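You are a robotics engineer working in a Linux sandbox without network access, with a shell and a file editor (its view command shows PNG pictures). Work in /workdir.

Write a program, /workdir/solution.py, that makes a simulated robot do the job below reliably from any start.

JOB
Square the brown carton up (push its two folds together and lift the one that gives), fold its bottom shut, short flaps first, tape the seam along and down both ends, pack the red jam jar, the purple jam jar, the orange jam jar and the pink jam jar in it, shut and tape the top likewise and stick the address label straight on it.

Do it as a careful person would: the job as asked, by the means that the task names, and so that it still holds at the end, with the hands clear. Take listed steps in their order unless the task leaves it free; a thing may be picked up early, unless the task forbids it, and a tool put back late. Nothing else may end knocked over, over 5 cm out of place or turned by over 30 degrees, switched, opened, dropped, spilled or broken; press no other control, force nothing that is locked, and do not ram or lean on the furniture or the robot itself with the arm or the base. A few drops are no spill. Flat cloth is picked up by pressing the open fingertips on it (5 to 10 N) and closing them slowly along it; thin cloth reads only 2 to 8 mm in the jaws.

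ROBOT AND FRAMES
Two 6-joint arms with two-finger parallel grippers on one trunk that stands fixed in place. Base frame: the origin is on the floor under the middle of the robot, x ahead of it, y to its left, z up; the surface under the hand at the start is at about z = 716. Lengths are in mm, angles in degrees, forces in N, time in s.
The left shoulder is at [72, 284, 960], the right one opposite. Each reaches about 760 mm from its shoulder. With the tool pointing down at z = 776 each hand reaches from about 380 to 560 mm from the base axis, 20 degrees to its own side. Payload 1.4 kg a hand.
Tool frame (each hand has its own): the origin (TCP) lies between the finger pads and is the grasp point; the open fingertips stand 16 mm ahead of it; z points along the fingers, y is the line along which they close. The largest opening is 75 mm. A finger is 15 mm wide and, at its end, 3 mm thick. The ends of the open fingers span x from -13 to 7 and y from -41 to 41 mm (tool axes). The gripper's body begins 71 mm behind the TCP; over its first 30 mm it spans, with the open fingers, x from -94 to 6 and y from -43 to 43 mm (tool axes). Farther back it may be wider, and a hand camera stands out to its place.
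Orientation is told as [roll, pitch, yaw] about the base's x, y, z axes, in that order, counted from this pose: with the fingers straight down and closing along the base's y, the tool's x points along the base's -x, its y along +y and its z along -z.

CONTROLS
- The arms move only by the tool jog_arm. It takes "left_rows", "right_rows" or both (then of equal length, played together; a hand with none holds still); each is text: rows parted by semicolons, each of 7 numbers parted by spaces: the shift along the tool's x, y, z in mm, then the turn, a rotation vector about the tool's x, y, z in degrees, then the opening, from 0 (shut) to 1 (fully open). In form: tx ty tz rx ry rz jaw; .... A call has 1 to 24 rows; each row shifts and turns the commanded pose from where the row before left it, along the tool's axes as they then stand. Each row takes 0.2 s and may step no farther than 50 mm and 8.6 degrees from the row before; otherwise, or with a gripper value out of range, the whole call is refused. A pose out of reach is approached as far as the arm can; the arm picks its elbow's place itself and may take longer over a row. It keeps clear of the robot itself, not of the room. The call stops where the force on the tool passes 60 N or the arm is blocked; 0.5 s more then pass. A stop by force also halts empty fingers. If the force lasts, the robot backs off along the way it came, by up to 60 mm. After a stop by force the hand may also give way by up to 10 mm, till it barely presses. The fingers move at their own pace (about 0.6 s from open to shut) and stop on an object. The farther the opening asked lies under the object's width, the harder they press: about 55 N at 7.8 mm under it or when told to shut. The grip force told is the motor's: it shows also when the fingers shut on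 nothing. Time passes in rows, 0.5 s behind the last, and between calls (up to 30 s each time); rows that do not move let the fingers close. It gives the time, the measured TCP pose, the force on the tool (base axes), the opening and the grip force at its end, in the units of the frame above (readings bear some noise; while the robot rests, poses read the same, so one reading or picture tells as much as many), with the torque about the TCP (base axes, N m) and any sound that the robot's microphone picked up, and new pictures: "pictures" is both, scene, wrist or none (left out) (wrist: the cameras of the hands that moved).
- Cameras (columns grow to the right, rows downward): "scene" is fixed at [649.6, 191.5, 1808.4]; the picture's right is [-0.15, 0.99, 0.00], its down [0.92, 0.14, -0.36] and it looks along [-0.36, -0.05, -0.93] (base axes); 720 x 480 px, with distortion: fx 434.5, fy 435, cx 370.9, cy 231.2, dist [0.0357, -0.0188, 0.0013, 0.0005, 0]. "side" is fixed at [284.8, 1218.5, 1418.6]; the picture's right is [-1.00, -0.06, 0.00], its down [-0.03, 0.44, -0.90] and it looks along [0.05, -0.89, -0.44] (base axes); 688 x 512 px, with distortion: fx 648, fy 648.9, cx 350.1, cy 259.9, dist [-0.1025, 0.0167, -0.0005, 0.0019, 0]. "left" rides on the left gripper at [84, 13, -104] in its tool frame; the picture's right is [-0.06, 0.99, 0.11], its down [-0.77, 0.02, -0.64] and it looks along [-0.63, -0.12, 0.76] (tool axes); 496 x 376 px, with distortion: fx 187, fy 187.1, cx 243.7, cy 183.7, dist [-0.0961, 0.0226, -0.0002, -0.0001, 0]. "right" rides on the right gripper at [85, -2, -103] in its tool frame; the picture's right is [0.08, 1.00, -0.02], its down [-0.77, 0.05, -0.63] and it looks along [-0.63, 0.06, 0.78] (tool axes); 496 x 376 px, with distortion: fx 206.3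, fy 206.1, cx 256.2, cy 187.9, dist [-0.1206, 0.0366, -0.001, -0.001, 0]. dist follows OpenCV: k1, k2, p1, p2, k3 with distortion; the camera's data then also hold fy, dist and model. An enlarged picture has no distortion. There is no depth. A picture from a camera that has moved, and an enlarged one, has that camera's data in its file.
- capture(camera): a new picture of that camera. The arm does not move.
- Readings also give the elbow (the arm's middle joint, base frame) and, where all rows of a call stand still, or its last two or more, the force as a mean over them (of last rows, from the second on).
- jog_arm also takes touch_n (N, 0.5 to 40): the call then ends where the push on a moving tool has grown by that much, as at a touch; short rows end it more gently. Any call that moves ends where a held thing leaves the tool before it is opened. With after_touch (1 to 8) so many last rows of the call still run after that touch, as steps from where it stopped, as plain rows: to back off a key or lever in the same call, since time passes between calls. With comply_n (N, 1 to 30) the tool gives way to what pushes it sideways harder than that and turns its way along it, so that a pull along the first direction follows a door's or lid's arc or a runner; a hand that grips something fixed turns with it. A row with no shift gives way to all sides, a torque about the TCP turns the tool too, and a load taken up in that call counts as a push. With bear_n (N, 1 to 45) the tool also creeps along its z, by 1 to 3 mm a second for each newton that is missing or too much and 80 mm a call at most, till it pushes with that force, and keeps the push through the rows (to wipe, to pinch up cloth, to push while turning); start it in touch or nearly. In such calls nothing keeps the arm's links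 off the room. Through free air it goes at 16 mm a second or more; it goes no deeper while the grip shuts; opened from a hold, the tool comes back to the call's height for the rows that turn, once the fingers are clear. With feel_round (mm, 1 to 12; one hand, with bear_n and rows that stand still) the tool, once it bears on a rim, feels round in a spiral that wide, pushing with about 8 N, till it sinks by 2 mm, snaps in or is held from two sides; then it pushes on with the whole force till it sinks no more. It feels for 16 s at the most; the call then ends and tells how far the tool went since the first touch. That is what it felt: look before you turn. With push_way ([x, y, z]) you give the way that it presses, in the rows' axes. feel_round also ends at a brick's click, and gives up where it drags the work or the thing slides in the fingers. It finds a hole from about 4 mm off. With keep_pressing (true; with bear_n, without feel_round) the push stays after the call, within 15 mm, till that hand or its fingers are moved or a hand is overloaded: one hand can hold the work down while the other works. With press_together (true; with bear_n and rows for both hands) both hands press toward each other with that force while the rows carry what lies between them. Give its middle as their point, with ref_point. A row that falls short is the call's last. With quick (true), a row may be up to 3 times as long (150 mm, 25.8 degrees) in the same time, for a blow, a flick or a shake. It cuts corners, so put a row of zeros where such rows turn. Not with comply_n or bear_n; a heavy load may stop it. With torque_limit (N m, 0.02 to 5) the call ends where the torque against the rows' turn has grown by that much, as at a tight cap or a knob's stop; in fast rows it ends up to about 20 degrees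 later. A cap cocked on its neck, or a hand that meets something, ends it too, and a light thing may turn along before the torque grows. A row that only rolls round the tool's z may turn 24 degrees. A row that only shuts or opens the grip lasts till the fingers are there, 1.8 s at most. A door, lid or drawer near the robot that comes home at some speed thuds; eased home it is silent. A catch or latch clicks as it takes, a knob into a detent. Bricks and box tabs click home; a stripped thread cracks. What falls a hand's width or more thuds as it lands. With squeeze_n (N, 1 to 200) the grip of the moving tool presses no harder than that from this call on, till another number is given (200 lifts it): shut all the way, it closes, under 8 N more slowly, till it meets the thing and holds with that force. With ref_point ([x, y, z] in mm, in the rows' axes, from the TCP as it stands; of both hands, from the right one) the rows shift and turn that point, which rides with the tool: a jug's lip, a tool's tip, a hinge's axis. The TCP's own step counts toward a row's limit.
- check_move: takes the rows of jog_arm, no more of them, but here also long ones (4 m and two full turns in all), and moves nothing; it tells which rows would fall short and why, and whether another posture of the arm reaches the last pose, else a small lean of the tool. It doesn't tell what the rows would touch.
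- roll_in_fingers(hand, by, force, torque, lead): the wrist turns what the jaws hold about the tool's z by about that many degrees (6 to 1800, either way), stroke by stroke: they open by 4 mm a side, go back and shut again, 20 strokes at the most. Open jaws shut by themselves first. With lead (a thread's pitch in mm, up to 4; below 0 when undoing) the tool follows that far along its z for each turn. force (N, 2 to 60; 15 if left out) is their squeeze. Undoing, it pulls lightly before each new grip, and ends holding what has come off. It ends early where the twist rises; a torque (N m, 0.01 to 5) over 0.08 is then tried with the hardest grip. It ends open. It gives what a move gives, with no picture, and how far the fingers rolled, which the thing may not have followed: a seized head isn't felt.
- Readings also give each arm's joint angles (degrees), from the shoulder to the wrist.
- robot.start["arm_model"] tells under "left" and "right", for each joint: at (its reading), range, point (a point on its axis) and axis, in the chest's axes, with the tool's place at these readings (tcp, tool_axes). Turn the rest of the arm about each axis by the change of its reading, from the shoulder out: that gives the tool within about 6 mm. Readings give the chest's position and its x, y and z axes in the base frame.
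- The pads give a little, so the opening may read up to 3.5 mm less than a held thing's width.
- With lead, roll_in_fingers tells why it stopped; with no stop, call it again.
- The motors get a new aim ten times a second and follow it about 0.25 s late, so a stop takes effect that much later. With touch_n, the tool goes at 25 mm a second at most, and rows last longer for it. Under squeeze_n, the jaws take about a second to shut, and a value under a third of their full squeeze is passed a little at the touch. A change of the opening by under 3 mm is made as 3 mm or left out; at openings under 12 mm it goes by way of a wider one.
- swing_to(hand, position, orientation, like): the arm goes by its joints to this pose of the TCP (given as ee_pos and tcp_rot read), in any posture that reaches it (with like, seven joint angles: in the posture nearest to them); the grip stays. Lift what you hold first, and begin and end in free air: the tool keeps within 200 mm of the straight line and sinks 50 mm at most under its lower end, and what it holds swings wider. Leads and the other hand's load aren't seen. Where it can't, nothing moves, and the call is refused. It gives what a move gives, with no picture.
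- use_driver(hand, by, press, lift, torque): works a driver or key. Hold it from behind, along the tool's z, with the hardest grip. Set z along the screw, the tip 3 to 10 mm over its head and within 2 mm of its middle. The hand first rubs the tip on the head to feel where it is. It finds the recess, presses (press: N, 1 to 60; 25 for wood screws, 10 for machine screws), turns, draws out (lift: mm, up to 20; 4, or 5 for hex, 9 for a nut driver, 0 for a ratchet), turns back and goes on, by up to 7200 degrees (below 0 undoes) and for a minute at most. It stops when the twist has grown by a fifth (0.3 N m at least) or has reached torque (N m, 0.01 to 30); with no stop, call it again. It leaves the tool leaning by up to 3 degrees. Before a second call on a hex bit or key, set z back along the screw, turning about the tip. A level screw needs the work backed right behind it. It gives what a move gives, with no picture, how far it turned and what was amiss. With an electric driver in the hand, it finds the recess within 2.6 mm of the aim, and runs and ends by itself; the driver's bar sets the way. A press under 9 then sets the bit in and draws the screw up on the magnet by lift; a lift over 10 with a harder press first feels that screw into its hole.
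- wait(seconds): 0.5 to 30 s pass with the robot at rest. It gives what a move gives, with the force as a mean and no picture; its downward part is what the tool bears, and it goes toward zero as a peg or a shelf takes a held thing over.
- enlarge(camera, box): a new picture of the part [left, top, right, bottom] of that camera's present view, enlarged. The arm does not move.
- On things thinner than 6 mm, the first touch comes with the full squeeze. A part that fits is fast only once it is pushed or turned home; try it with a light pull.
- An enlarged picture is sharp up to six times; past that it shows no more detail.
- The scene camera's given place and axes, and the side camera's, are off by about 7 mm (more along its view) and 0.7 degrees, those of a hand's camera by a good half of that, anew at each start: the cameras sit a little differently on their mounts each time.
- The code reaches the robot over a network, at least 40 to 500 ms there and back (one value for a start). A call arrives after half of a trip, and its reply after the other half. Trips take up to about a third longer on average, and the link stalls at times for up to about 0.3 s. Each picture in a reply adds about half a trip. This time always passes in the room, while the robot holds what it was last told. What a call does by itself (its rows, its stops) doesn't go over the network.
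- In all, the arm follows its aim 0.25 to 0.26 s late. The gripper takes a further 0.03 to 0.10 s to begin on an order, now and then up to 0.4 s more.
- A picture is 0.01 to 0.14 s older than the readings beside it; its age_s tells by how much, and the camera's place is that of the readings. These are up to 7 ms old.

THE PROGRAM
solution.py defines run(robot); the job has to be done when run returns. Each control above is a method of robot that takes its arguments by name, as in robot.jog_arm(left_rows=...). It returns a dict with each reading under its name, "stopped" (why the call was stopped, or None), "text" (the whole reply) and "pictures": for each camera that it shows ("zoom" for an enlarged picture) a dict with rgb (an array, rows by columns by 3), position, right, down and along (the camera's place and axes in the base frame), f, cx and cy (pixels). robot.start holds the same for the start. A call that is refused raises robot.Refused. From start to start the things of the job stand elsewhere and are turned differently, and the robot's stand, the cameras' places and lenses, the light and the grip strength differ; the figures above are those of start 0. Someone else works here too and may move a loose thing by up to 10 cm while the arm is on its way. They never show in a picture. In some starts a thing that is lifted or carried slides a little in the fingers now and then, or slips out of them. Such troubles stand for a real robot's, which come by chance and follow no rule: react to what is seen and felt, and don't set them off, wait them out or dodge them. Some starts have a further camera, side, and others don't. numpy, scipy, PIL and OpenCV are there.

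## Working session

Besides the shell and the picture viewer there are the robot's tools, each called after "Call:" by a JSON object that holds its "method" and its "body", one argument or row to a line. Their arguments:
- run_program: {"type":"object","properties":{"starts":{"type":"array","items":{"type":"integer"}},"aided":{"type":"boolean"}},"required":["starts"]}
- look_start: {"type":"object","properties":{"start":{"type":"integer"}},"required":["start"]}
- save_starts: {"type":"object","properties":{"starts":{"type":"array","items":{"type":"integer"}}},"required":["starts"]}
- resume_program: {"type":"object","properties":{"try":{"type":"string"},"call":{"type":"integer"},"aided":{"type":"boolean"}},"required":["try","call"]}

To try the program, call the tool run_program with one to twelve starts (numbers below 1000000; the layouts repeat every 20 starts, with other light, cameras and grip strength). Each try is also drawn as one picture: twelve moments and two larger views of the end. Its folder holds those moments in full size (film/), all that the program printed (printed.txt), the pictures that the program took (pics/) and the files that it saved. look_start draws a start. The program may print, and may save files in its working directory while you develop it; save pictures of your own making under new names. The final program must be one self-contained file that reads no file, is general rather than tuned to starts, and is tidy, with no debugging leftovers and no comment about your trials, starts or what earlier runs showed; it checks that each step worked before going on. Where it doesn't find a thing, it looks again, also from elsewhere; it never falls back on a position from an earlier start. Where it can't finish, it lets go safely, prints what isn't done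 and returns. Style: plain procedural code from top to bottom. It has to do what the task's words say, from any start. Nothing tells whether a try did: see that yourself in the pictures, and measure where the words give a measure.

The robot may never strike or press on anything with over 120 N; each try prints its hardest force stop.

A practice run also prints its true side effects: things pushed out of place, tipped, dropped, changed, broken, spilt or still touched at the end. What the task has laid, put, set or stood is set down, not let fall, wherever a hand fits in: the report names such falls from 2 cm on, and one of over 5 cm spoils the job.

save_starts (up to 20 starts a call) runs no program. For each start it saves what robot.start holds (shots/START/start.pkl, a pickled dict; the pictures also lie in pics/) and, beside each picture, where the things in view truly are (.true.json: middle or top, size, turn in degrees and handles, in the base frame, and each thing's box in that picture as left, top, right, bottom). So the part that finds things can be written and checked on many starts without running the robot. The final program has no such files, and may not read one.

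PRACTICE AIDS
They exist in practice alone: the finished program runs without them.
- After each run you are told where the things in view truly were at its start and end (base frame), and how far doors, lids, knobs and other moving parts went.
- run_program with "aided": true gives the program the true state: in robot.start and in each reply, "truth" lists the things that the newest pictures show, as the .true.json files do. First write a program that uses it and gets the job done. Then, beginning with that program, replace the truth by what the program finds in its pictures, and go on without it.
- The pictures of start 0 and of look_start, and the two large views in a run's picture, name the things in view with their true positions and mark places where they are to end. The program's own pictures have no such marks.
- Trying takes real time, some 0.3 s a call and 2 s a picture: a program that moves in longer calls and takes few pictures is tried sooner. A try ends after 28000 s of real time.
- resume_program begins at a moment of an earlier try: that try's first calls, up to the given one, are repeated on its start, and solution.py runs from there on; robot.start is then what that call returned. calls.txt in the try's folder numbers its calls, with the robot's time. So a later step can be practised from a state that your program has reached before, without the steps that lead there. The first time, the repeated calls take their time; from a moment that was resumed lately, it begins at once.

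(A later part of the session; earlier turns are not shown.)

View /workdir/out/a.png

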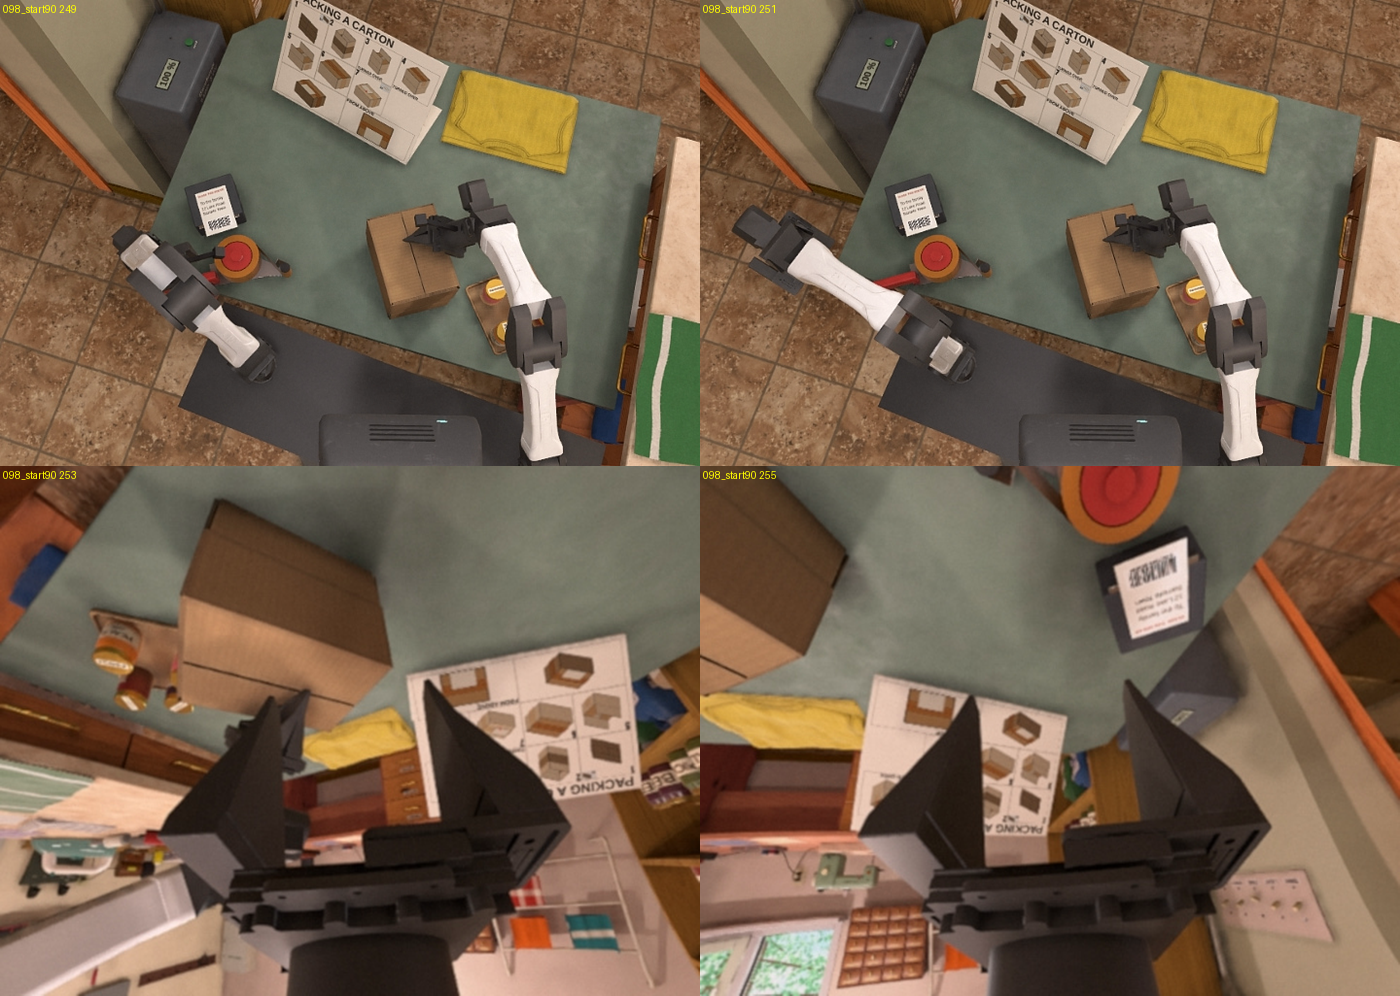

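```bash
cd /workdir && cat src/e_plan.py src/g_fold.py
```

```text
# ---------------------------------------------------------------- holds, and places that leave room for them

def hold(hand, point, R, jaw=0.0, push=0 * UP, at=FINGERTIP):
    """What a hand is to do, told in the axes of the thing that it works on."""
    return hand, point, R, jaw, push, at


def shifted(holds, by, back=0.0):
    """Holds moved aside and drawn back along the fingers, without their push."""
    return [hold(hand, point + by - back * R[:, 2], R, jaw, at=at) for hand, point, R, jaw, _, at in holds]


def opposed(left, right, squeeze):
    """Two holds that also squeeze along the level line between them."""
    line = unit((right[1] - left[1]) * (1, 1, 0)) * squeeze
    return [(*one[:4], one[4] + side * line, one[5]) for one, side in ((left, 1), (right, -1))]


ROOM = (0 * X, np.eye(3))


def moved(frame, holds):
    """Holds on a thing, told in the axes in which its frame is."""
    origin, A = frame
    return [(hand, origin + A @ point, A @ R, jaw, A @ push, at) for hand, point, R, jaw, push, at in holds]


def waypoints(frame, holds):
    ways = {}
    for one in moved(frame, holds):
        ways.setdefault(one[0], []).append(tip(*one))
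    return ways


def reach(robot, frame, holds, **options):
    """Swings the hands to a hold each."""
    swing(robot, **{hand: way[0] for hand, way in waypoints(frame, holds).items()}, **options)


def work(robot, frame, *stages, step=12.0, **options):
    """Moves the hands through their holds, stage by stage."""
    move(robot, **waypoints(frame, sum(stages, [])), step=step, **options)


def lag_of(frame, one):
    """How far a hand has yet to go to a hold."""
    return one[1] - (fingertip(one[0], one[5]) - frame[0]) @ frame[1]


def home_in(robot, frame, holds, touch=0 * X, step=8.0, **options):
    """Moves a hand through holds and on, till it has made up its lag behind the last one.
    Gives the frame, moved to where the hand met the thing in the direction of a touch."""
    hand, point, R, jaw, push, at = holds[-1]
    work(robot, frame, holds, step=step, **options)
    lead = 0 * X
    for _ in range(4):
        lag = lag_of(frame, holds[-1])
        met = touch * (lag @ touch)
        log("   lag", fm(lag))  #DEV
        if norm(lag) > 45:
            break
        if norm(lag - met) < 6:
            return frame[0] - frame[1] @ met, frame[1]
        lead = lead + 0.8 * (lag - met)
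        work(robot, frame, [hold(hand, point + lead, R, jaw, push, at)], step=step)
    if norm(lag - met) > 15:
        raise Trouble("the hand is held back")
    return frame[0] - frame[1] @ met, frame[1]


def approach(robot, frame, holds, locate):
    """Brings the hands near a thing and looks again from there, till it has stayed where it was. Gives its frame."""
    for _ in range(4):
        reach(robot, frame, holds)
        before, frame = frame, locate(robot)
        if norm(frame[0] - before[0]) < 10 and norm(rotvec(before[1].T @ frame[1])) < 6:
            reach(robot, frame, holds)
            return frame
    raise Trouble("the thing does not stay in its place")


def take_up(frame, holds, spheres, weight=0.0, middle=FINGERTIP):
    """Notes what a hand has taken with a hold: its balls and middle in the tool's axes, and where it can be put back."""
    hand = holds[0][0]
    S["load"][hand], S["taken"][hand] = (spheres, weight * UP, middle), moved(frame, holds)


def let_loose(hand):
    S["load"][hand] = EMPTY
    S["taken"].pop(hand, None)


def sweep(first, last, step=8):
    return np.linspace(first, last, 2 + int(abs(last - first) / step))


def grid(*ranges):
    return np.stack(np.meshgrid(*ranges, indexing="ij"), axis=-1).reshape(-1, len(ranges)).astype(float)


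def placed(places, local):
    """Balls given in a thing's own axes, for each x, y and yaw of it on the table."""
    return carried(places * (1, 1, 0) + UP * S["table"], about(2, places[..., 2]), local)


def best_place(places, bulk, stages, but=(), cost=0.0, leeway=15):
    """The place of a thing that leaves most room round its bulk and for the hands at the stages of a step, and that room.
    Degrees to a joint's limit count like millimetres. Hands that may lean have some leeway at the beam."""
    A, spheres = about(2, places[:, 2]), placed(places, bulk)

    def postures(hand, point, R, jaw, push, at):
        q = joints(hand, places * (1, 1, 0) + UP * S["table"] + A @ (point - R @ at), A @ R)
        return hand, q, q + give(hand, q, push * UP, at), jaw

    stages = [[postures(*one) for one in stage] for stage in stages]
    least = np.vstack([room(spheres, None, but)[1:], (on_map(S["on table"], spheres) + 6 * bulk[:, 2]).min(axis=1),
                       *[slack(q).min(axis=1) + 20 for stage in stages for _, _, q, _ in stage]]).min(axis=0).clip(None, 30)
    checked = np.zeros(len(places), bool)
    while not checked[best := (least - cost).argmax()]:
        some = np.argsort(np.where(checked, np.inf, cost - least))[:60]
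        checked[some] = True
        for stage in stages:
            arms, asked = [balls(hand, q[some], jaw) for hand, q, _, jaw in stage], [(hand, q[some], jaw) for hand, _, q, jaw in stage]
            gaps = [room(arm, None, but)[2:] for arm in arms] + [box_gap(balls(*one), *beam(one[0])) + leeway for one in asked]
            gaps += [balls_gap(*arms) + 14, arms_gap(asked)] if len(arms) == 2 else []
            least[some] = np.vstack([least[some], *gaps]).min(axis=0)
    return places[best], least[best]


def ease(holds, but=("carton",)):
    """The least room that holds, told in the room's axes, leave the hands."""
    arms = [(hand, joints(hand, point - R @ at, R), jaw) for hand, point, R, jaw, _, at in holds]
    return min(min(slack(q).min() + 20, room(balls(hand, q, jaw), hand, but)[1:].min() + 10) for hand, q, jaw in arms)


def easiest(options, stages_of, enough=25):
    """The first option whose stages leave the hands enough room, or else most."""
    return max(options, key=lambda option: min(ease(sum(stages_of(option), [])), enough))


# ---------------------------------------------------------------- standing the carton up

# A standing carton's frame lies at its middle, with x along the seam, away from the robot. The flaps that are up count as the top ones.
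ON_FLAPS, ON_BOTTOM, HALF_BULK, PINCH_HIGH = HALF_HIGH + FLAP, HALF_HIGH + CARD, vec(104, 79, 125), 102


def resting(middle, turned, skew, below, above):
    """The numbers of a carton with its middle at a place."""
    numbers = np.r_[0, 0, 0, turned, skew, np.full(4, below), above]
    numbers[PLACE] = middle - carton_slabs(numbers)[0][:4].mean(axis=0)
    return numbers


def carton_frame():
    return carton_slabs(S["carton"])[0][:4].mean(axis=0), about(2, S["carton"][YAW])


def see_standing(robot, cameras=HANDS, free=None, others=()):
    taped = S["carton"][BOTTOM][0] > 45
    doubt = np.r_[20, 20, 1.0 * taped, 10, 1.5 * taped, 0, 1 if taped else 12, np.zeros(4), np.full(4, 4)]
    see_carton(robot, doubt, cameras, cameras if free is None else free, others)
    return carton_frame()


def watch_carton(robot, hands=HANDS):
    swing(robot, **{hand: watching(hand, carton_frame()[0]) for hand in hands})


def flap_pinch(hand, end, slant, jaw, skew=90.0):
    """A hand's fingers astride the upright short flap at the far (1) or the near (-1) end, slanting in from the hand's side."""
    side, A = (1 if hand == "left" else -1), about(2, 90 - skew)
    point = end * HALF_LONG * X + side * 15 * A[:, 1] + PINCH_HIGH * UP
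    return [hold(hand, point, A @ lean(-side * Y, slant, side * Y), jaw, at=0 * X)]


def pinch_flap(robot, hand):
    grip(robot, **{hand: 0.0})
    if opening(hand) < 1.0:
        raise Trouble("the flap was missed")


SLANTS = (52, 60, 44, 68, 36)


def uprighting(hand, askew):
    """The frames through which the carton goes from lying to standing, told by the short wall that a hand holds.
    A pinch that comes askew by some degrees first turns the carton on the table."""
    wall, W, _ = (part[3 if hand == "left" else 1] for part in carton_slabs(S["carton"]))
    B = np.column_stack([W[:, 2], -W[:, 0], -W[:, 1]]) @ about(1, askew)
    wall, (goal, E) = wall - PINCH_HIGH * (W[:, 1] + B[:, 2]), lying(S["spot"] - (0, 0, 10), ON_FLAPS)
    frames = [(wall + HALF_LONG * B[:, 0], B)]
    for part in np.linspace(0, 1, 13):
        A = from_rotvec(rotvec(E @ B.T) * part) @ B
        middle = wall + (goal - HALF_LONG * E[:, 0] - wall) * part + HALF_LONG * A[:, 0]
        middle[2] = S["table"] + np.interp(part, (0, 0.5, 1), (8, 25, 16)) + np.abs(A[2]) @ HALF_BULK
        frames.append((middle, A))
    return frames + [(middle - 14 * UP, A)]


def stand_up(robot):
    """Takes the squared carton by a bottom flap and stands it on its top flaps."""
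    def merit(option):
        hand, slant, askew = option
        frames, bulk = uprighting(hand, askew)[::2], grid(*np.linspace(-HALF_BULK, HALF_BULK, 5).T, [0])
        gap = min(room(carried(*frame, bulk), None, ("carton",))[1:].min() for frame in frames)
        return min(ease([moved(frame, flap_pinch(hand, -1, slant, 0.8))[0] for frame in frames]), 20) + min(gap, 10) / 2 - askew / 3

    hand, slant, askew = max([(hand, slant, askew) for hand in HANDS[::-1] for slant in SLANTS for askew in range(0, 30, 5)], key=merit)
    log("pinch", hand, slant, askew, round(merit((hand, slant, askew)) + askew / 3))  #DEV
    around, pinch = (flap_pinch(hand, -1, slant, jaw) for jaw in (0.8, 0.0))
    swing(robot, **{other(hand): aside(other(hand))})
    approach(robot, uprighting(hand, askew)[0], shifted(around, 0, 70), lambda robot: see_lying(robot) and uprighting(hand, askew)[0])
    frames = uprighting(hand, askew)
    work(robot, frames[0], shifted(around, 0, 70), around)
    pinch_flap(robot, hand)
    peek(robot, "pinched")  #DEV
    work(robot, ROOM, *[moved(frame, pinch) for frame in frames[1:]], step=15)
    peek(robot, "stood")  #DEV
    grip(robot, **{hand: 0.8})
    work(robot, frames[-1], shifted(around, 30 * UP, 45))
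    side = 1 if hand == "left" else -1
    note_carton(resting(lying(S["spot"], ON_FLAPS)[0], (S["spot"][2] - 6 - 6 * side, 90, 0), 94 - 6 * side, 0, -17 * vec(1 + side, 0, 1 - side, 0)))


def wall_clamp(x, z, squeeze, out=0.0, bearing=0.0):
    """Fingertips on both long walls, between which the carton can swing."""
    return opposed(hold("left", vec(x, 78.5 + out, z), lean(vec(0.3, -1, 0), 48, -X), 0.0, UP * bearing),
                   hold("right", vec(x, -78.5 - out, z), lean(vec(0.3, 1, 0), 48, -X), 0.0, UP * bearing), squeeze)


def move_by_flaps(robot, goal):
    """Takes the open carton by both short flaps, squares it and stands it at a goal."""
    frame, skew = carton_frame(), S["carton"][SKEW]
    grasps = [(hand, end, easiest(SLANTS, lambda slant: [moved(at, flap_pinch(hand, end, slant, 0.8, skew)) for at in (frame, goal)]))
              for hand, end in zip(HANDS, (1, -1))]

    def pinches(jaw, skew):
        return sum((flap_pinch(*grasp, jaw, skew) for grasp in grasps), [])

    frame = approach(robot, frame, shifted(pinches(0.8, skew), 35 * UP, 45), see_standing)
    work(robot, frame, pinches(0.8, skew))
    grip(robot, 0.0, 0.0)
    peek(robot, "both")  #DEV
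    work(robot, ROOM, moved(frame, shifted(pinches(0.0, skew), 10 * UP)), moved(goal, shifted(pinches(0.0, 90 - 0.8 * (skew - 90)), 10 * UP)),
         moved(goal, shifted(pinches(0.0, 90), 10 * UP) + pinches(0.0, 90)), degrees=4)
    peek(robot, "trued")  #DEV
    grip(robot, 0.6, 0.6)
    work(robot, goal, shifted(pinches(0.6, 90), 35 * UP, 45))


def move_by_walls(robot, goal):
    reach(robot, carton_frame(), wall_clamp(0, 30, 0, 40))
    work(robot, carton_frame(), wall_clamp(0, 10, 0, 15), wall_clamp(0, 10, 0), wall_clamp(0, 10, 7))
    work(robot, goal, wall_clamp(0, 10, 7), wall_clamp(0, 10, 7), wall_clamp(0, 10, 0), wall_clamp(0, 30, 0, 40))


def set_right(robot):
    """Stands the carton square on the spot where it is worked on, aiming past the spot if it stays behind."""
    lead = np.zeros(3)
    for moves in range(5):
        watch_carton(robot)
        middle, upright = see_standing(robot)[0], flap(NEAR) < 10
        miss = S["spot"] - (*middle[:2], S["carton"][YAW])
        off = max(norm(miss[:2]) / 16, abs(miss[2]) / 5, upright * abs(S["carton"][SKEW] - 90) / 3)
        if off < (1 if upright else 1.5) + max(moves - 2, 0) / 2:
            return
        lead = np.clip(lead + 0.7 * miss * (moves > 0), (-25, -25, -20), (25, 25, 20))
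        (move_by_flaps if upright else move_by_walls)(robot, lying(S["spot"] + lead, middle[2] - S["table"]))
        note_carton(resting(vec(*S["spot"][:2], middle[2]), (S["spot"][2], 90, 0), 90, S["carton"][BOTTOM][0], S["carton"][TOP]))
    raise Trouble("the carton does not stand square")


# ---------------------------------------------------------------- folding

ALL = LEFT, FAR, RIGHT, NEAR = [0, 1, 2, 3]
SHORT_HINGE = 44.4
ELASTIC = 14.0      # degrees that a flap folds before its crease yields


def flap_push(hand, hinge, out, angle, radius, R, force, jaw=0.0, at=FINGERTIP):
    """A finger on the outside of a flap that is folded in by an angle."""
    along, normal = UP * cos(angle) - out * sin(angle), out * cos(angle) + UP * sin(angle)
    return hold(hand, hinge + along * radius + normal * 3 + UP * 2 * sin(angle), R, jaw, -force * normal, at)


def pushing(one, push):
    return (*one[:4], push, one[5])


def bearing_down(one):
    """A hold whose push is turned a little downward, so that the carton neither tips nor slides."""
    level, down = one[4] * (1, 1, 0), -one[4][2]
    return pushing(one, unit(level) * max(norm(level) - down / 4, 0) - UP * (down + norm(level) / 4))


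def far_pinch(jaw, force=0.0):
    return hold("left", vec(HALF_LONG, 10, SHORT_HINGE + 58), lean(-Y, 28, Y), jaw, -UP * force)


def near_folder(angle, force, radius=66, jaw=0.0):
    return flap_push("right", vec(-HALF_LONG, -14, SHORT_HINGE), -X, angle, radius, lean(vec(1, 0.4, 0), 35, -Y), force, jaw, vec(0, -39 * jaw, 16))


def near_holder(angle, force, jaw=0.55):
    """The right hand with one finger on the near short flap and the other before the near wall, which keeps the carton from sliding."""
    return near_folder(angle, force, 28, jaw)


def far_folder(angle, force, radius=66):
    """The open left hand with one finger on the far short flap."""
    return bearing_down(flap_push("left", vec(HALF_LONG, 10, SHORT_HINGE), X, angle, radius, lean(-Y, 28, Y), force, 1.0, vec(0, 40, 16)))


def both_holder(force):
    """The open left hand with a finger on each short flap."""
    return hold("left", vec(0, 10, SHORT_HINGE + 2), lean(-Y, 28, Y), 1.0, -UP * force)


def right_bender(angle, jaw, force=0.0):
    """The right hand's fingers astride the near end of the right long flap, turning with it."""
    A = about(0, -angle)
    return [hold("right", vec(-77, -HALF_SHORT, HALF_HIGH) + 54 * A[:, 2], A @ lean(X, 60, -X), jaw, -UP * force, 0 * X)]


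def right_finger(angle, force, radius, x=0.0, roll=0.0):
    way = vec(0.3, 1, 0)
    return bearing_down(flap_push("right", vec(x, -HALF_SHORT, HALF_HIGH), -Y, angle, radius, lean(way, 39, way) @ about(2, roll), force))


def right_folder(angle, force):
    """The right hand on the right long flap, rolled so that its camera passes the left hand."""
    return right_finger(angle, force, np.interp(angle, (50, 90), (60, 50)), roll=20)


def left_folder(angle, force):
    return flap_push("left", vec(0, HALF_SHORT, HALF_HIGH), Y, angle, np.interp(angle, (-30, 10, 90), (52, 57, 53)), lean(-Y, 37, -X), force)


def seam_holder(force, angle=90.0, radius=87):
    """The right hand's fingers over the edge of the right long flap; when it is shut, they lie across the seam."""
    return [right_finger(angle, force, radius, 30)]


def side_holder(force):
    return [right_finger(90, force, 27)]


def spreaders(angle, force):
    """Fingertips inside both long flaps, which they bend outward by an angle."""
    return opposed(*[flap_push(hand, vec(0, side * HALF_SHORT, HALF_HIGH), -side * Y, angle - flap(which), 55, lean(-side * Y, 12, -X), 0)
                     for hand, side, which in (("left", 1, LEFT), ("right", -1, RIGHT))], -force)


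def sprung(angles):
    """Where flaps come to rest after they have been folded to some angles."""
    return np.minimum(angles, np.maximum(0.7 * (angles - ELASTIC), 0))


def flap(which):
    return S["carton"][TOP][which]


def with_flap(which, angle):
    numbers = S["carton"].copy()
    numbers[TOP][which] = angle
    return numbers


def note_flap(which, angle):
    note_carton(with_flap(which, angle))


def see_flaps(robot):
    """Finds where each flap has come to rest after the hands have let go."""
    watch_carton(robot)
    see_standing(robot, others=[with_flap(ALL, sprung(flap(ALL)))])
    for pair in ([LEFT, RIGHT], [FAR, NEAR], [LEFT, RIGHT]):
        see_standing(robot, others=[with_flap(pair, angles) for angles in itertools.product((0, 25, 52, 88), repeat=2)])


def is_shut(robot):
    """Whether the flaps, all folded by now, stay down without the hands."""
    watch_carton(robot)
    see_standing(robot, others=[with_flap([LEFT, RIGHT], sprung(90))])
    return flap(ALL).min() > 75


def fold(robot, frame, anchor, folder, which, goal, force):
    """Folds a flap to an angle while the other hand holds the carton, pushing harder or softer as the flap lags or leads."""
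    def pair(angle):
        pusher = folder(angle, np.interp(angle, (rest, yielding), (0, force)))
        return opposed(anchor, pushing(pusher, pusher[4] * UP), max(pusher[4] @ inward, 0))

    upright, shut, rest, yielding = folder(0, 0)[1], folder(90, 0)[1], flap(which), max(flap(which), 0) / 0.7 + ELASTIC
    inward, hinge = unit((shut - upright) * (1, 1, 0)), vec(*upright[:2], shut[2])
    angles = [rest] + [angle for angle in (24, 42, 60) if yielding < angle < goal - 15] + [goal]
    for first, last in zip(angles, angles[1:]):
        way = sweep(first, last, 4)
        note_flap(which, last)
        for _ in range(4):
            work(robot, frame, *map(pair, way))
            finger = upright - lag_of(frame, folder(0, 0)) + lag_of(frame, anchor) * (1, 1, 0) - hinge
            lag = wrap(last - atan(finger @ inward, finger[2]))
            tell_fold(robot, frame, pair(last)[::-1], last, force, lag)  #DEV
            force, way = np.clip(force + lag * (0.08 + 0.12 * sin(last) ** 2), 2, 10), [last]
            if lag < 9:
                break
        note_flap(which, np.clip(last - lag, rest, 100))
        if not -22 < lag < 16:
            raise Trouble("the flap does not fold")


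def spread_long_flaps(robot):
    """Bends the long flaps outward, since one that leans in catches the edges of the short ones."""
    inside = spreaders(-22, 0)
    frame = approach(robot, carton_frame(), shifted(inside, 60 * UP), see_standing)
    work(robot, frame, inside, spreaders(0, 0), spreaders(14, 6), spreaders(22, 6), spreaders(22, 6), spreaders(0, 0), inside, shifted(inside, 60 * UP), step=8)
    note_flap([LEFT, RIGHT], flap([LEFT, RIGHT]) - 6)
    peek(robot, "spread")  #DEV


def crease_near_flap(robot):
    """Holds the carton by the far short flap, folds the near one and lets both go."""
    ready = [far_pinch(0.7)] + shifted([near_folder(flap(NEAR), 0)], -30 * X)
    frame = approach(robot, carton_frame(), shifted(ready, 55 * UP), see_standing)
    work(robot, frame, ready)
    pinch_flap(robot, "left")
    fold(robot, frame, far_pinch(0.0, 6), near_folder, NEAR, 92, 5)
    work(robot, frame, [near_folder(80, 1), near_folder(65, 0)], shifted([near_folder(55, 0)], vec(-6, 0, 8)), [far_pinch(0.0)], step=8)
    grip(robot, 1.0)
    note_flap(NEAR, sprung(flap(NEAR)))


def fold_short_flaps(robot):
    """Holds the carton by the near short flap and folds the far one. The open left hand is left holding both down."""
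    ready = shifted([far_folder(flap(FAR), 0)], 10 * X) + shifted([near_holder(60, 0, 0.85)], vec(-11, 0, 7))
    if flap(NEAR) < 40:
        crease_near_flap(robot)
    else:
        approach(robot, carton_frame(), shifted(ready, 70 * UP), see_standing)
    frame, radius = carton_frame(), 62
    work(robot, frame, ready, [near_holder(65, 0, 0.85), near_holder(75, 3, 0.85), near_holder(90, 6, 0.85), near_holder(90, 6)], step=8)
    peek(robot, "near")  #DEV
    note_flap(NEAR, 90)
    fold(robot, frame, near_holder(90, 6), far_folder, FAR, 90, 4.5)
    for tries_left in (3, 2, 1, 0):
        frame = see_standing(robot, ())
        off = abs(lag_of(frame, both_holder(0))[0])
        log("off", round(lag_of(frame, both_holder(0))[0]))  #DEV
        if off < 6.5:
            break
        if off > 25 or not tries_left:
            raise Trouble("the fingers do not come down on both short flaps")
        work(robot, frame, [far_folder(angle, 0) for angle in (80, 60, 45)], [far_folder(angle, max(angle - 55, 0) / 10, radius) for angle in sweep(45, 90)])
        radius -= lag_of(frame, both_holder(0))[0]
    work(robot, frame, [both_holder(4), both_holder(6), near_holder(90, 2), near_holder(90, 0)], shifted([near_holder(90, 0)], vec(-30, 0, 110)))
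    peek(robot, "short")  #DEV


def bend_long_flap(robot, frame):
    """Breaks the right long flap's stiff crease by turning it between the fingers, which does not shove the carton."""
    reach(robot, frame, shifted(right_bender(flap(RIGHT), 0.6), 0, 60))
    work(robot, frame, right_bender(flap(RIGHT), 0.6))
    pinch_flap(robot, "right")
    work(robot, frame, *[right_bender(angle, 0.0, 5) for angle in sweep(flap(RIGHT), 46)], right_bender(26, 0.0), degrees=4)
    grip(robot, right=0.5)
    work(robot, frame, shifted(right_bender(26, 0.5), 0, 60))
    note_flap(RIGHT, sprung(46))
    peek(robot, "bent")  #DEV


def trap_short_flaps(robot):
    """Folds the right long flap over the short ones while the left hand draws out from under it."""
    before = frame = see_standing(robot, ("right",))
    if flap(RIGHT) < 16:
        bend_long_flap(robot, frame)
        frame = see_standing(robot, ())
    # A carton that has slid is held down harder.
    down = -UP * np.interp(norm(frame[0] - before[0]), (5, 12), (6.5, 10))
    reach(robot, frame, shifted([right_folder(flap(RIGHT), 0)], vec(0, -30, 30)))
    work(robot, frame, shifted([right_folder(flap(RIGHT), 0)], -15 * Y))
    holding = shifted([both_holder(0)], -lag_of(frame, both_holder(0)) * X)
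    fold(robot, frame, pushing(*holding, down), right_folder, RIGHT, 66, 6.8)
    work(robot, frame, [pushing(*holding, down), pushing(right_folder(66, 0), -12 * UP)])
    work(robot, frame, shifted(holding, vec(0, 22, 54)), shifted(holding, vec(0, 60, 120)), shifted([left_folder(flap(LEFT), 0)], vec(0, 40, 60)),
         [pushing(right_folder(angle, 0), -12 * UP) for angle in (68, 76, 90)], step=15)
    peek(robot, "out")  #DEV


def hold_seam(robot):
    """Moves the right hand from its long flap to the seam, where it holds both, and takes the left hand away."""
    frame, radius = see_standing(robot, ()), 91
    for _ in range(3):
        work(robot, frame, *[shifted([right_folder(angle, 0)], UP * (90 - angle) / 3) for angle in (75, 60, 45)], shifted(seam_holder(0, 45), 8 * UP),
             *[seam_holder((angle - 50) / 8, angle, radius) for angle in sweep(50, 90)], seam_holder(16, 90, radius))
        _, short, low = lag_of(frame, *seam_holder(0))
        log("seam", round(short), round(low))  #DEV
        if abs(short) < 6 and max(abs(low), abs(lag_of(frame, left_folder(90, 0))[2])) < 12:
            return work(robot, frame, seam_holder(16) + [left_folder(90, 0)], shifted([left_folder(90, 0)], vec(0, 60, 70)), step=15)
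        work(robot, frame, seam_holder(0), shifted(seam_holder(0, 75), 5 * UP))
        radius += np.clip(short, -8, 8)
    raise Trouble("the long flaps do not lie flat")


def fold_flaps(robot):
    """Folds the short flaps, and the long ones over them. The right hand is left holding the seam shut."""
    if flap(RIGHT) < 40:
        fold_short_flaps(robot)
        trap_short_flaps(robot)
    else:
        approach(robot, carton_frame(), shifted([left_folder(flap(LEFT), 0), right_folder(45, 0)], 25 * UP, 45), see_standing)
        work(robot, carton_frame(), [pushing(right_folder(angle, 0), (45 - angle) / 4.5 * UP) for angle in sweep(45, 90)])
    frame = carton_frame()
    log("flat", fm(lag_of(frame, right_folder(90, 0))))  #DEV
    if (np.abs(lag_of(frame, right_folder(90, 0)))[1:] > (18, 12)).any():
        raise Trouble("the long flap has slipped from the finger")
    note_flap([FAR, RIGHT, NEAR], 90)
    frame = see_standing(robot, ("left",))
    reach(robot, frame, shifted([left_folder(flap(LEFT), 0)], vec(0, 40, 60)))
    work(robot, frame, shifted([left_folder(flap(LEFT), 0)], 25 * Y), [right_folder(90, 14)])
    fold(robot, frame, right_folder(90, 14), left_folder, LEFT, 88, 7.8 if abs(flap(LEFT)) < 20 else 4)
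    work(robot, frame, [left_folder(90, 11), right_folder(90, 9)])
    note_flap(ALL, 90)
    robot.wait(seconds=6)
    hold_seam(robot)
    peek(robot, "held", ("scene", "left"))  #DEV
```

```bash
cd /workdir && dev/f 098 67 1 42 45
```

```text
[93] @ lifted (504,-11,725) y-83 sk2 (0,_,0,0) L(530,-81,12) F(0,-1,-21) g0 R(488,-174,105) F(6,0,2) g75
[96] see 1 (502,-11,726) y-83 sk2 (0,0,2,0) (0.91)
[99] see 1 (501,-12,726) y-83 sk2 (0,0,2,1) (1.00)
[102] @ pinned (504,-11,725) y-83 sk2 (0,_,0,_) L(387,-99,-4) F(2,0,-23) g0 R(435,-284,3) F(0,2,-3) g0
[105] @ opened (504,-11,726) y-83 t1 r0 sk82 (0,_,0,0) L(388,-99,-4) F(2,0,-23) g0 R(416,-143,145) F(0,2,-1) g0
[108] see 1 (502,-11,726) y-83 sk27 (0,0,2,1) (1.00,1.00,1.00,1.00,0.41)
[111] see 1 (502,-11,726) y-83 sk28 (0,1,2,1) (0.98)
[116] @ over (505,-12,726) y-83 sk135 (0,0,0,_) L(384,-52,-3) F(2,0,-23) g0 R(485,-23,99) F(0,6,-8) g0
[121] see 1 (502,-11,726) y-83 sk92 (0,1,2,1) (1.00,0.34,0.36,0.27,0.54)
[121] ===== 3 stand the carton up 370
[121] pinch left 52 10 25
[124] see 1 (502,-11,726) y-83 sk92 (0,1,2,1) (1.00)
[128] @ pinched (516,6,726) y-75 sk92 (_,_,0,0) L(399,82,82) F(0,0,0) g3 R(113,-629,314) F(0,0,0) g0
[131] @ stood (403,30,848) y-175 t-89 r-12 sk90 (0,0,_,_) L(329,-70,221) F(1,-1,-1) g3 R(113,-629,314) F(0,0,0) g0
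[133] ===== 4 shut and tape the bottom 407
[138] see 3 (400,27,848) y18 sk90 (-35,1,-1,-1) (0.89)
[142] see 3 (400,25,848) y17 sk89 (-37,2,-2,-1) (0.65,0.65)
[146] @ both (403,28,848) y17 sk90 (-37,0,0,0) L(521,-14,219) F(0,0,-1) g3 R(328,-82,214) F(0,0,0) g3
[148] @ trued (392,28,849) y26 sk89 (-37,0,0,0) L(518,8,219) F(1,0,-1) g3 R(340,-93,217) F(0,1,-1) g3
[155] see 3 (387,25,848) y27 sk89 (-36,1,0,0) (0.79,0.79)
[159] see 3 (388,27,848) y27 sk90 (-34,1,-1,-1) (0.58,0.58)
[164] fold 24 F5.0 lag -5 (-37,1,0,26) at (0,1,-1) r(-78,-15,106) l(97,8,102) F(4,0,-2) F(-4,-1,-6)
[166] fold 42 F4.5 lag -4 (-37,1,0,43) at (0,2,-1) r(-62,-14,95) l(97,8,102) F(4,0,-3) F(-3,0,-6)
[168] fold 60 F4.0 lag -3 (-37,0,0,61) at (0,1,-1) r(-50,-14,80) l(99,9,103) F(3,0,-3) F(-2,0,-6)
[170] fold 92 F3.5 lag -4 (-37,0,0,95) at (0,2,-1) r(-42,-15,44) l(102,10,103) F(2,0,-4) F(0,0,-6)
[174] @ near (389,30,847) y27 sk91 (-37,0,0,47) L(485,2,233) F(0,0,0) g75 R(367,-84,200) F(7,5,-19) g47
[176] fold 24 F4.5 lag -17 (-37,22,0,47) at (1,3,-1) l(78,7,106) r(-53,-15,91) F(-4,0,-2) F(14,1,-17)
[178] fold 42 F2.8 lag -3 (-37,27,0,47) at (1,3,-1) l(73,7,103) r(-53,-15,91) F(-3,-1,-3) F(12,1,-17)
[180] fold 60 F2.4 lag 0 (-37,47,0,47) at (1,3,-1) l(57,8,91) r(-53,-15,91) F(-2,-1,-4) F(11,1,-18)
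[182] fold 90 F2.5 lag 10 (-37,76,0,47) at (1,1,-1) l(44,8,65) r(-53,-15,90) F(0,-2,-6) F(10,1,-17)
[184] fold 90 F4.5 lag 9 (-37,76,0,47) at (1,1,-1) l(43,8,64) r(-53,-15,90) F(0,-1,-8) F(10,1,-17)
[186] fold 90 F6.3 lag 8 (-37,76,0,47) at (1,1,-1) l(43,8,63) r(-53,-15,90) F(0,-1,-9) F(10,1,-17)
[187] see 1 (385,29,848) y27 sk90 (-32,82,-2,92) (0.89)
[187] off -6
[189] @ short (388,32,847) y29 sk92 (-37,92,0,33) L(418,-26,171) F(0,-1,-6) g75 R(318,-108,269) F(-1,-1,2) g42
[191] see 2 (385,32,848) y29 sk92 (-33,82,-2,92) (0.84)
[200] @ bent (382,47,846) y28 t89 r0 sk88 (-37,91,1,36) L(421,-18,171) F(-1,-2,-7) g74 R(340,-129,241) F(-1,-1,1) g38
[201] see 1 (379,43,848) y28 sk88 (-38,82,22,92) (0.71,0.71)
[206] fold 66 F6.8 lag -21 (-36,118,2,40) at (1,33,1) r(-9,-76,53) l(8,-1,23) F(1,4,-4) F(-1,-1,-5)
[210] @ out (361,73,843) y30 t89 r0 sk88 (-38,66,2,37) L(346,110,271) F(0,0,0) g0 R(432,-67,167) F(0,6,-13) g0
[210] flat (8,18,10)
[210] TROUBLE the long flap has slipped from the finger fold_flaps:1805
[220] see 3 (365,56,848) y30 sk90 (-36,82,87,92) (0.63,0.60,0.63,0.60)
[223] see 3 (365,57,848) y30 sk90 (-36,82,87,92) (0.63,0.62,0.50,0.50,0.53,0.63,0.54,0.51,0.54,0.63,0.54,0.51,0.54,0.65,0.55,0.56,0.60,0.64,0.62)
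[226] see 3 (365,56,848) y30 sk90 (-36,52,87,25) (0.62,0.51,0.55,0.52,0.52,0.52,0.61,0.59,0.59,0.59,0.65,0.63,0.63,0.59,0.65,0.63,0.63,0.63,0.51)
[229] see 3 (365,57,848) y30 sk90 (88,52,0,26) (0.66,0.66,0.55,0.56,0.58,0.67,0.56,0.57,0.59,0.68,0.58,0.57,0.60,0.69,0.57,0.60,0.63,0.66,0.66)
[233] see 3 (366,57,848) y30 sk90 (88,52,0,26) (0.69,0.69)
[240] see 3 (400,32,848) y31 sk96 (88,52,-2,27) (0.62,0.64)
[244] see 3 (402,33,848) y32 sk96 (92,52,-3,33) (0.54,0.55)
[248] see 3 (400,31,848) y32 sk96 (89,53,-2,33) (0.63,0.62)
[251] TROUBLE the flap was missed fold_flaps:1797 fold_short_flaps:1727 crease_near_flap:1716 pinch_flap:1468
[259] see 3 (400,32,848) y31 sk96 (90,53,-2,35) (0.67,0.61,0.67,0.62)
[262] see 3 (400,31,848) y32 sk96 (91,53,-2,35) (0.66,0.66,0.54,0.55,0.57,0.65,0.53,0.53,0.57,0.65,0.53,0.53,0.56,0.65,0.53,0.54,0.59,0.67,0.66)
[265] see 3 (400,31,848) y32 sk96 (92,53,-2,35) (0.67,0.52,0.54,0.54,0.54,0.55,0.57,0.58,0.57,0.61,0.64,0.64,0.64,0.59,0.62,0.61,0.61,0.66,0.52)
[268] see 3 (400,31,848) y32 sk96 (93,53,-2,35) (0.67,0.66,0.54,0.54,0.57,0.65,0.53,0.53,0.56,0.65,0.54,0.53,0.56,0.65,0.53,0.54,0.59,0.66,0.66)
[272] see 3 (400,31,848) y32 sk96 (93,53,-2,36) (0.66,0.66)
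[277] see 3 (402,34,848) y31 sk96 (94,53,-3,40) (0.59,0.60)
[281] TROUBLE the flap was missed fold_flaps:1797 fold_short_flaps:1727 crease_near_flap:1716 pinch_flap:1468
[289] see 3 (400,32,848) y31 sk96 (95,53,-2,36) (0.68,0.64,0.68,0.61)
[292] see 3 (400,32,848) y31 sk96 (95,53,-2,36) (0.69,0.68,0.55,0.55,0.58,0.67,0.53,0.54,0.56,0.67,0.54,0.54,0.57,0.68,0.54,0.54,0.61,0.69,0.68)
[295] see 3 (400,32,848) y31 sk96 (95,53,-2,35) (0.68,0.52,0.54,0.54,0.54,0.57,0.59,0.59,0.60,0.64,0.67,0.66,0.66,0.61,0.64,0.63,0.63,0.68,0.52)
[298] see 3 (400,32,848) y31 sk96 (95,53,-2,36) (0.69,0.68,0.54,0.55,0.57,0.66,0.53,0.54,0.56,0.67,0.54,0.55,0.57,0.67,0.54,0.54,0.61,0.69,0.67)
[302] see 3 (400,32,848) y31 sk96 (96,53,-2,36) (0.68,0.68)
[306] see 3 (402,33,848) y32 sk96 (96,53,-3,34) (0.59,0.59)
[309] TROUBLE the flap was missed fold_flaps:1797 fold_short_flaps:1727 crease_near_flap:1716 pinch_flap:1468
[318] see 3 (400,32,848) y31 sk96 (96,54,-2,35) (0.68,0.62,0.68,0.62)
[321] see 3 (400,32,848) y31 sk96 (96,54,-2,36) (0.68,0.66,0.53,0.54,0.56,0.66,0.52,0.52,0.55,0.66,0.53,0.53,0.56,0.66,0.53,0.53,0.58,0.68,0.66)
[324] see 3 (400,32,848) y31 sk96 (96,54,-2,36) (0.68,0.54,0.56,0.55,0.55,0.58,0.59,0.59,0.59,0.63,0.66,0.66,0.66,0.61,0.64,0.63,0.63,0.68,0.54)
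[327] see 3 (400,32,848) y31 sk96 (96,54,-2,35) (0.69,0.66,0.53,0.54,0.56,0.66,0.52,0.53,0.55,0.66,0.53,0.53,0.55,0.67,0.53,0.53,0.59,0.69,0.66)
[331] see 3 (400,32,848) y31 sk96 (96,54,-2,36) (0.68,0.68)
[335] see 3 (402,33,848) y31 sk97 (97,54,-3,40) (0.59,0.59)
[339] TROUBLE the flap was missed fold_flaps:1797 fold_short_flaps:1727 crease_near_flap:1716 pinch_flap:1468
```

```bash
cd /workdir && python3 dev/tr.py 098/67 169 178 | cut -c1-260; cat dev/tr.py | head -30; sed -n 168,178p runs/098_start67/calls.txt
```

```text
169 l (102,10,101) aim (95,25,74) F (-0,0,-6) r (-42,-12,43) aim (-54,-16,28) F (2,-0,-4)
171 l (103,10,103) aim (102,10,102) F (-0,-0,-0) r (-56,-14,92) aim (-55,-14,94) F (-1,-0,1)
172 l (102,10,103) aim (102,10,102) F (-0,-0,-0) r (-57,-14,92) aim (-55,-14,94) F (-0,-0,1)
173 l (75,11,109) aim (74,10,110) F (0,-0,0) r (-69,-12,75) aim (-126,-19,7) F (9,1,-19)
175 l (39,10,105) aim (8,17,92) F (-4,-0,-2) r (-68,-13,76) aim (-103,-13,22) F (12,1,-18)
177 l (34,9,101) aim (5,16,85) F (-4,-1,-3) r (-68,-13,76) aim (-116,-16,13) F (10,1,-18)
# usage: tr.py run/start from to : hands per call in the carton's frame of the first call
exec(open('/workdir/dev/off.py').read())
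r=sys.argv[1]; state(r,int(sys.argv[2])); o,A=carton_frame(); last=None
for n in range(int(sys.argv[2]),int(sys.argv[3])+1):
    if state(r,n)!=n: continue
    s=[]
    for h in HANDS:
        p,R=forward(h,S['aim'][h][:6]); s+=[h[0],fm((fingertip(h)-o)@A),'aim',fm((p+R@FINGERTIP-o)@A),'F',fm(felt(h)@A)]
    if s!=last: print(n,*s)
    last=s
168 299.5 s enlarge
169 302.2 s jog_arm
170 302.3 s enlarge
171 305.0 s jog_arm
172 306.3 s jog_arm
173 311.9 s jog_arm
174 311.9 s enlarge
175 314.6 s jog_arm
176 314.7 s enlarge
177 316.6 s jog_arm
178 316.6 s enlarge
```

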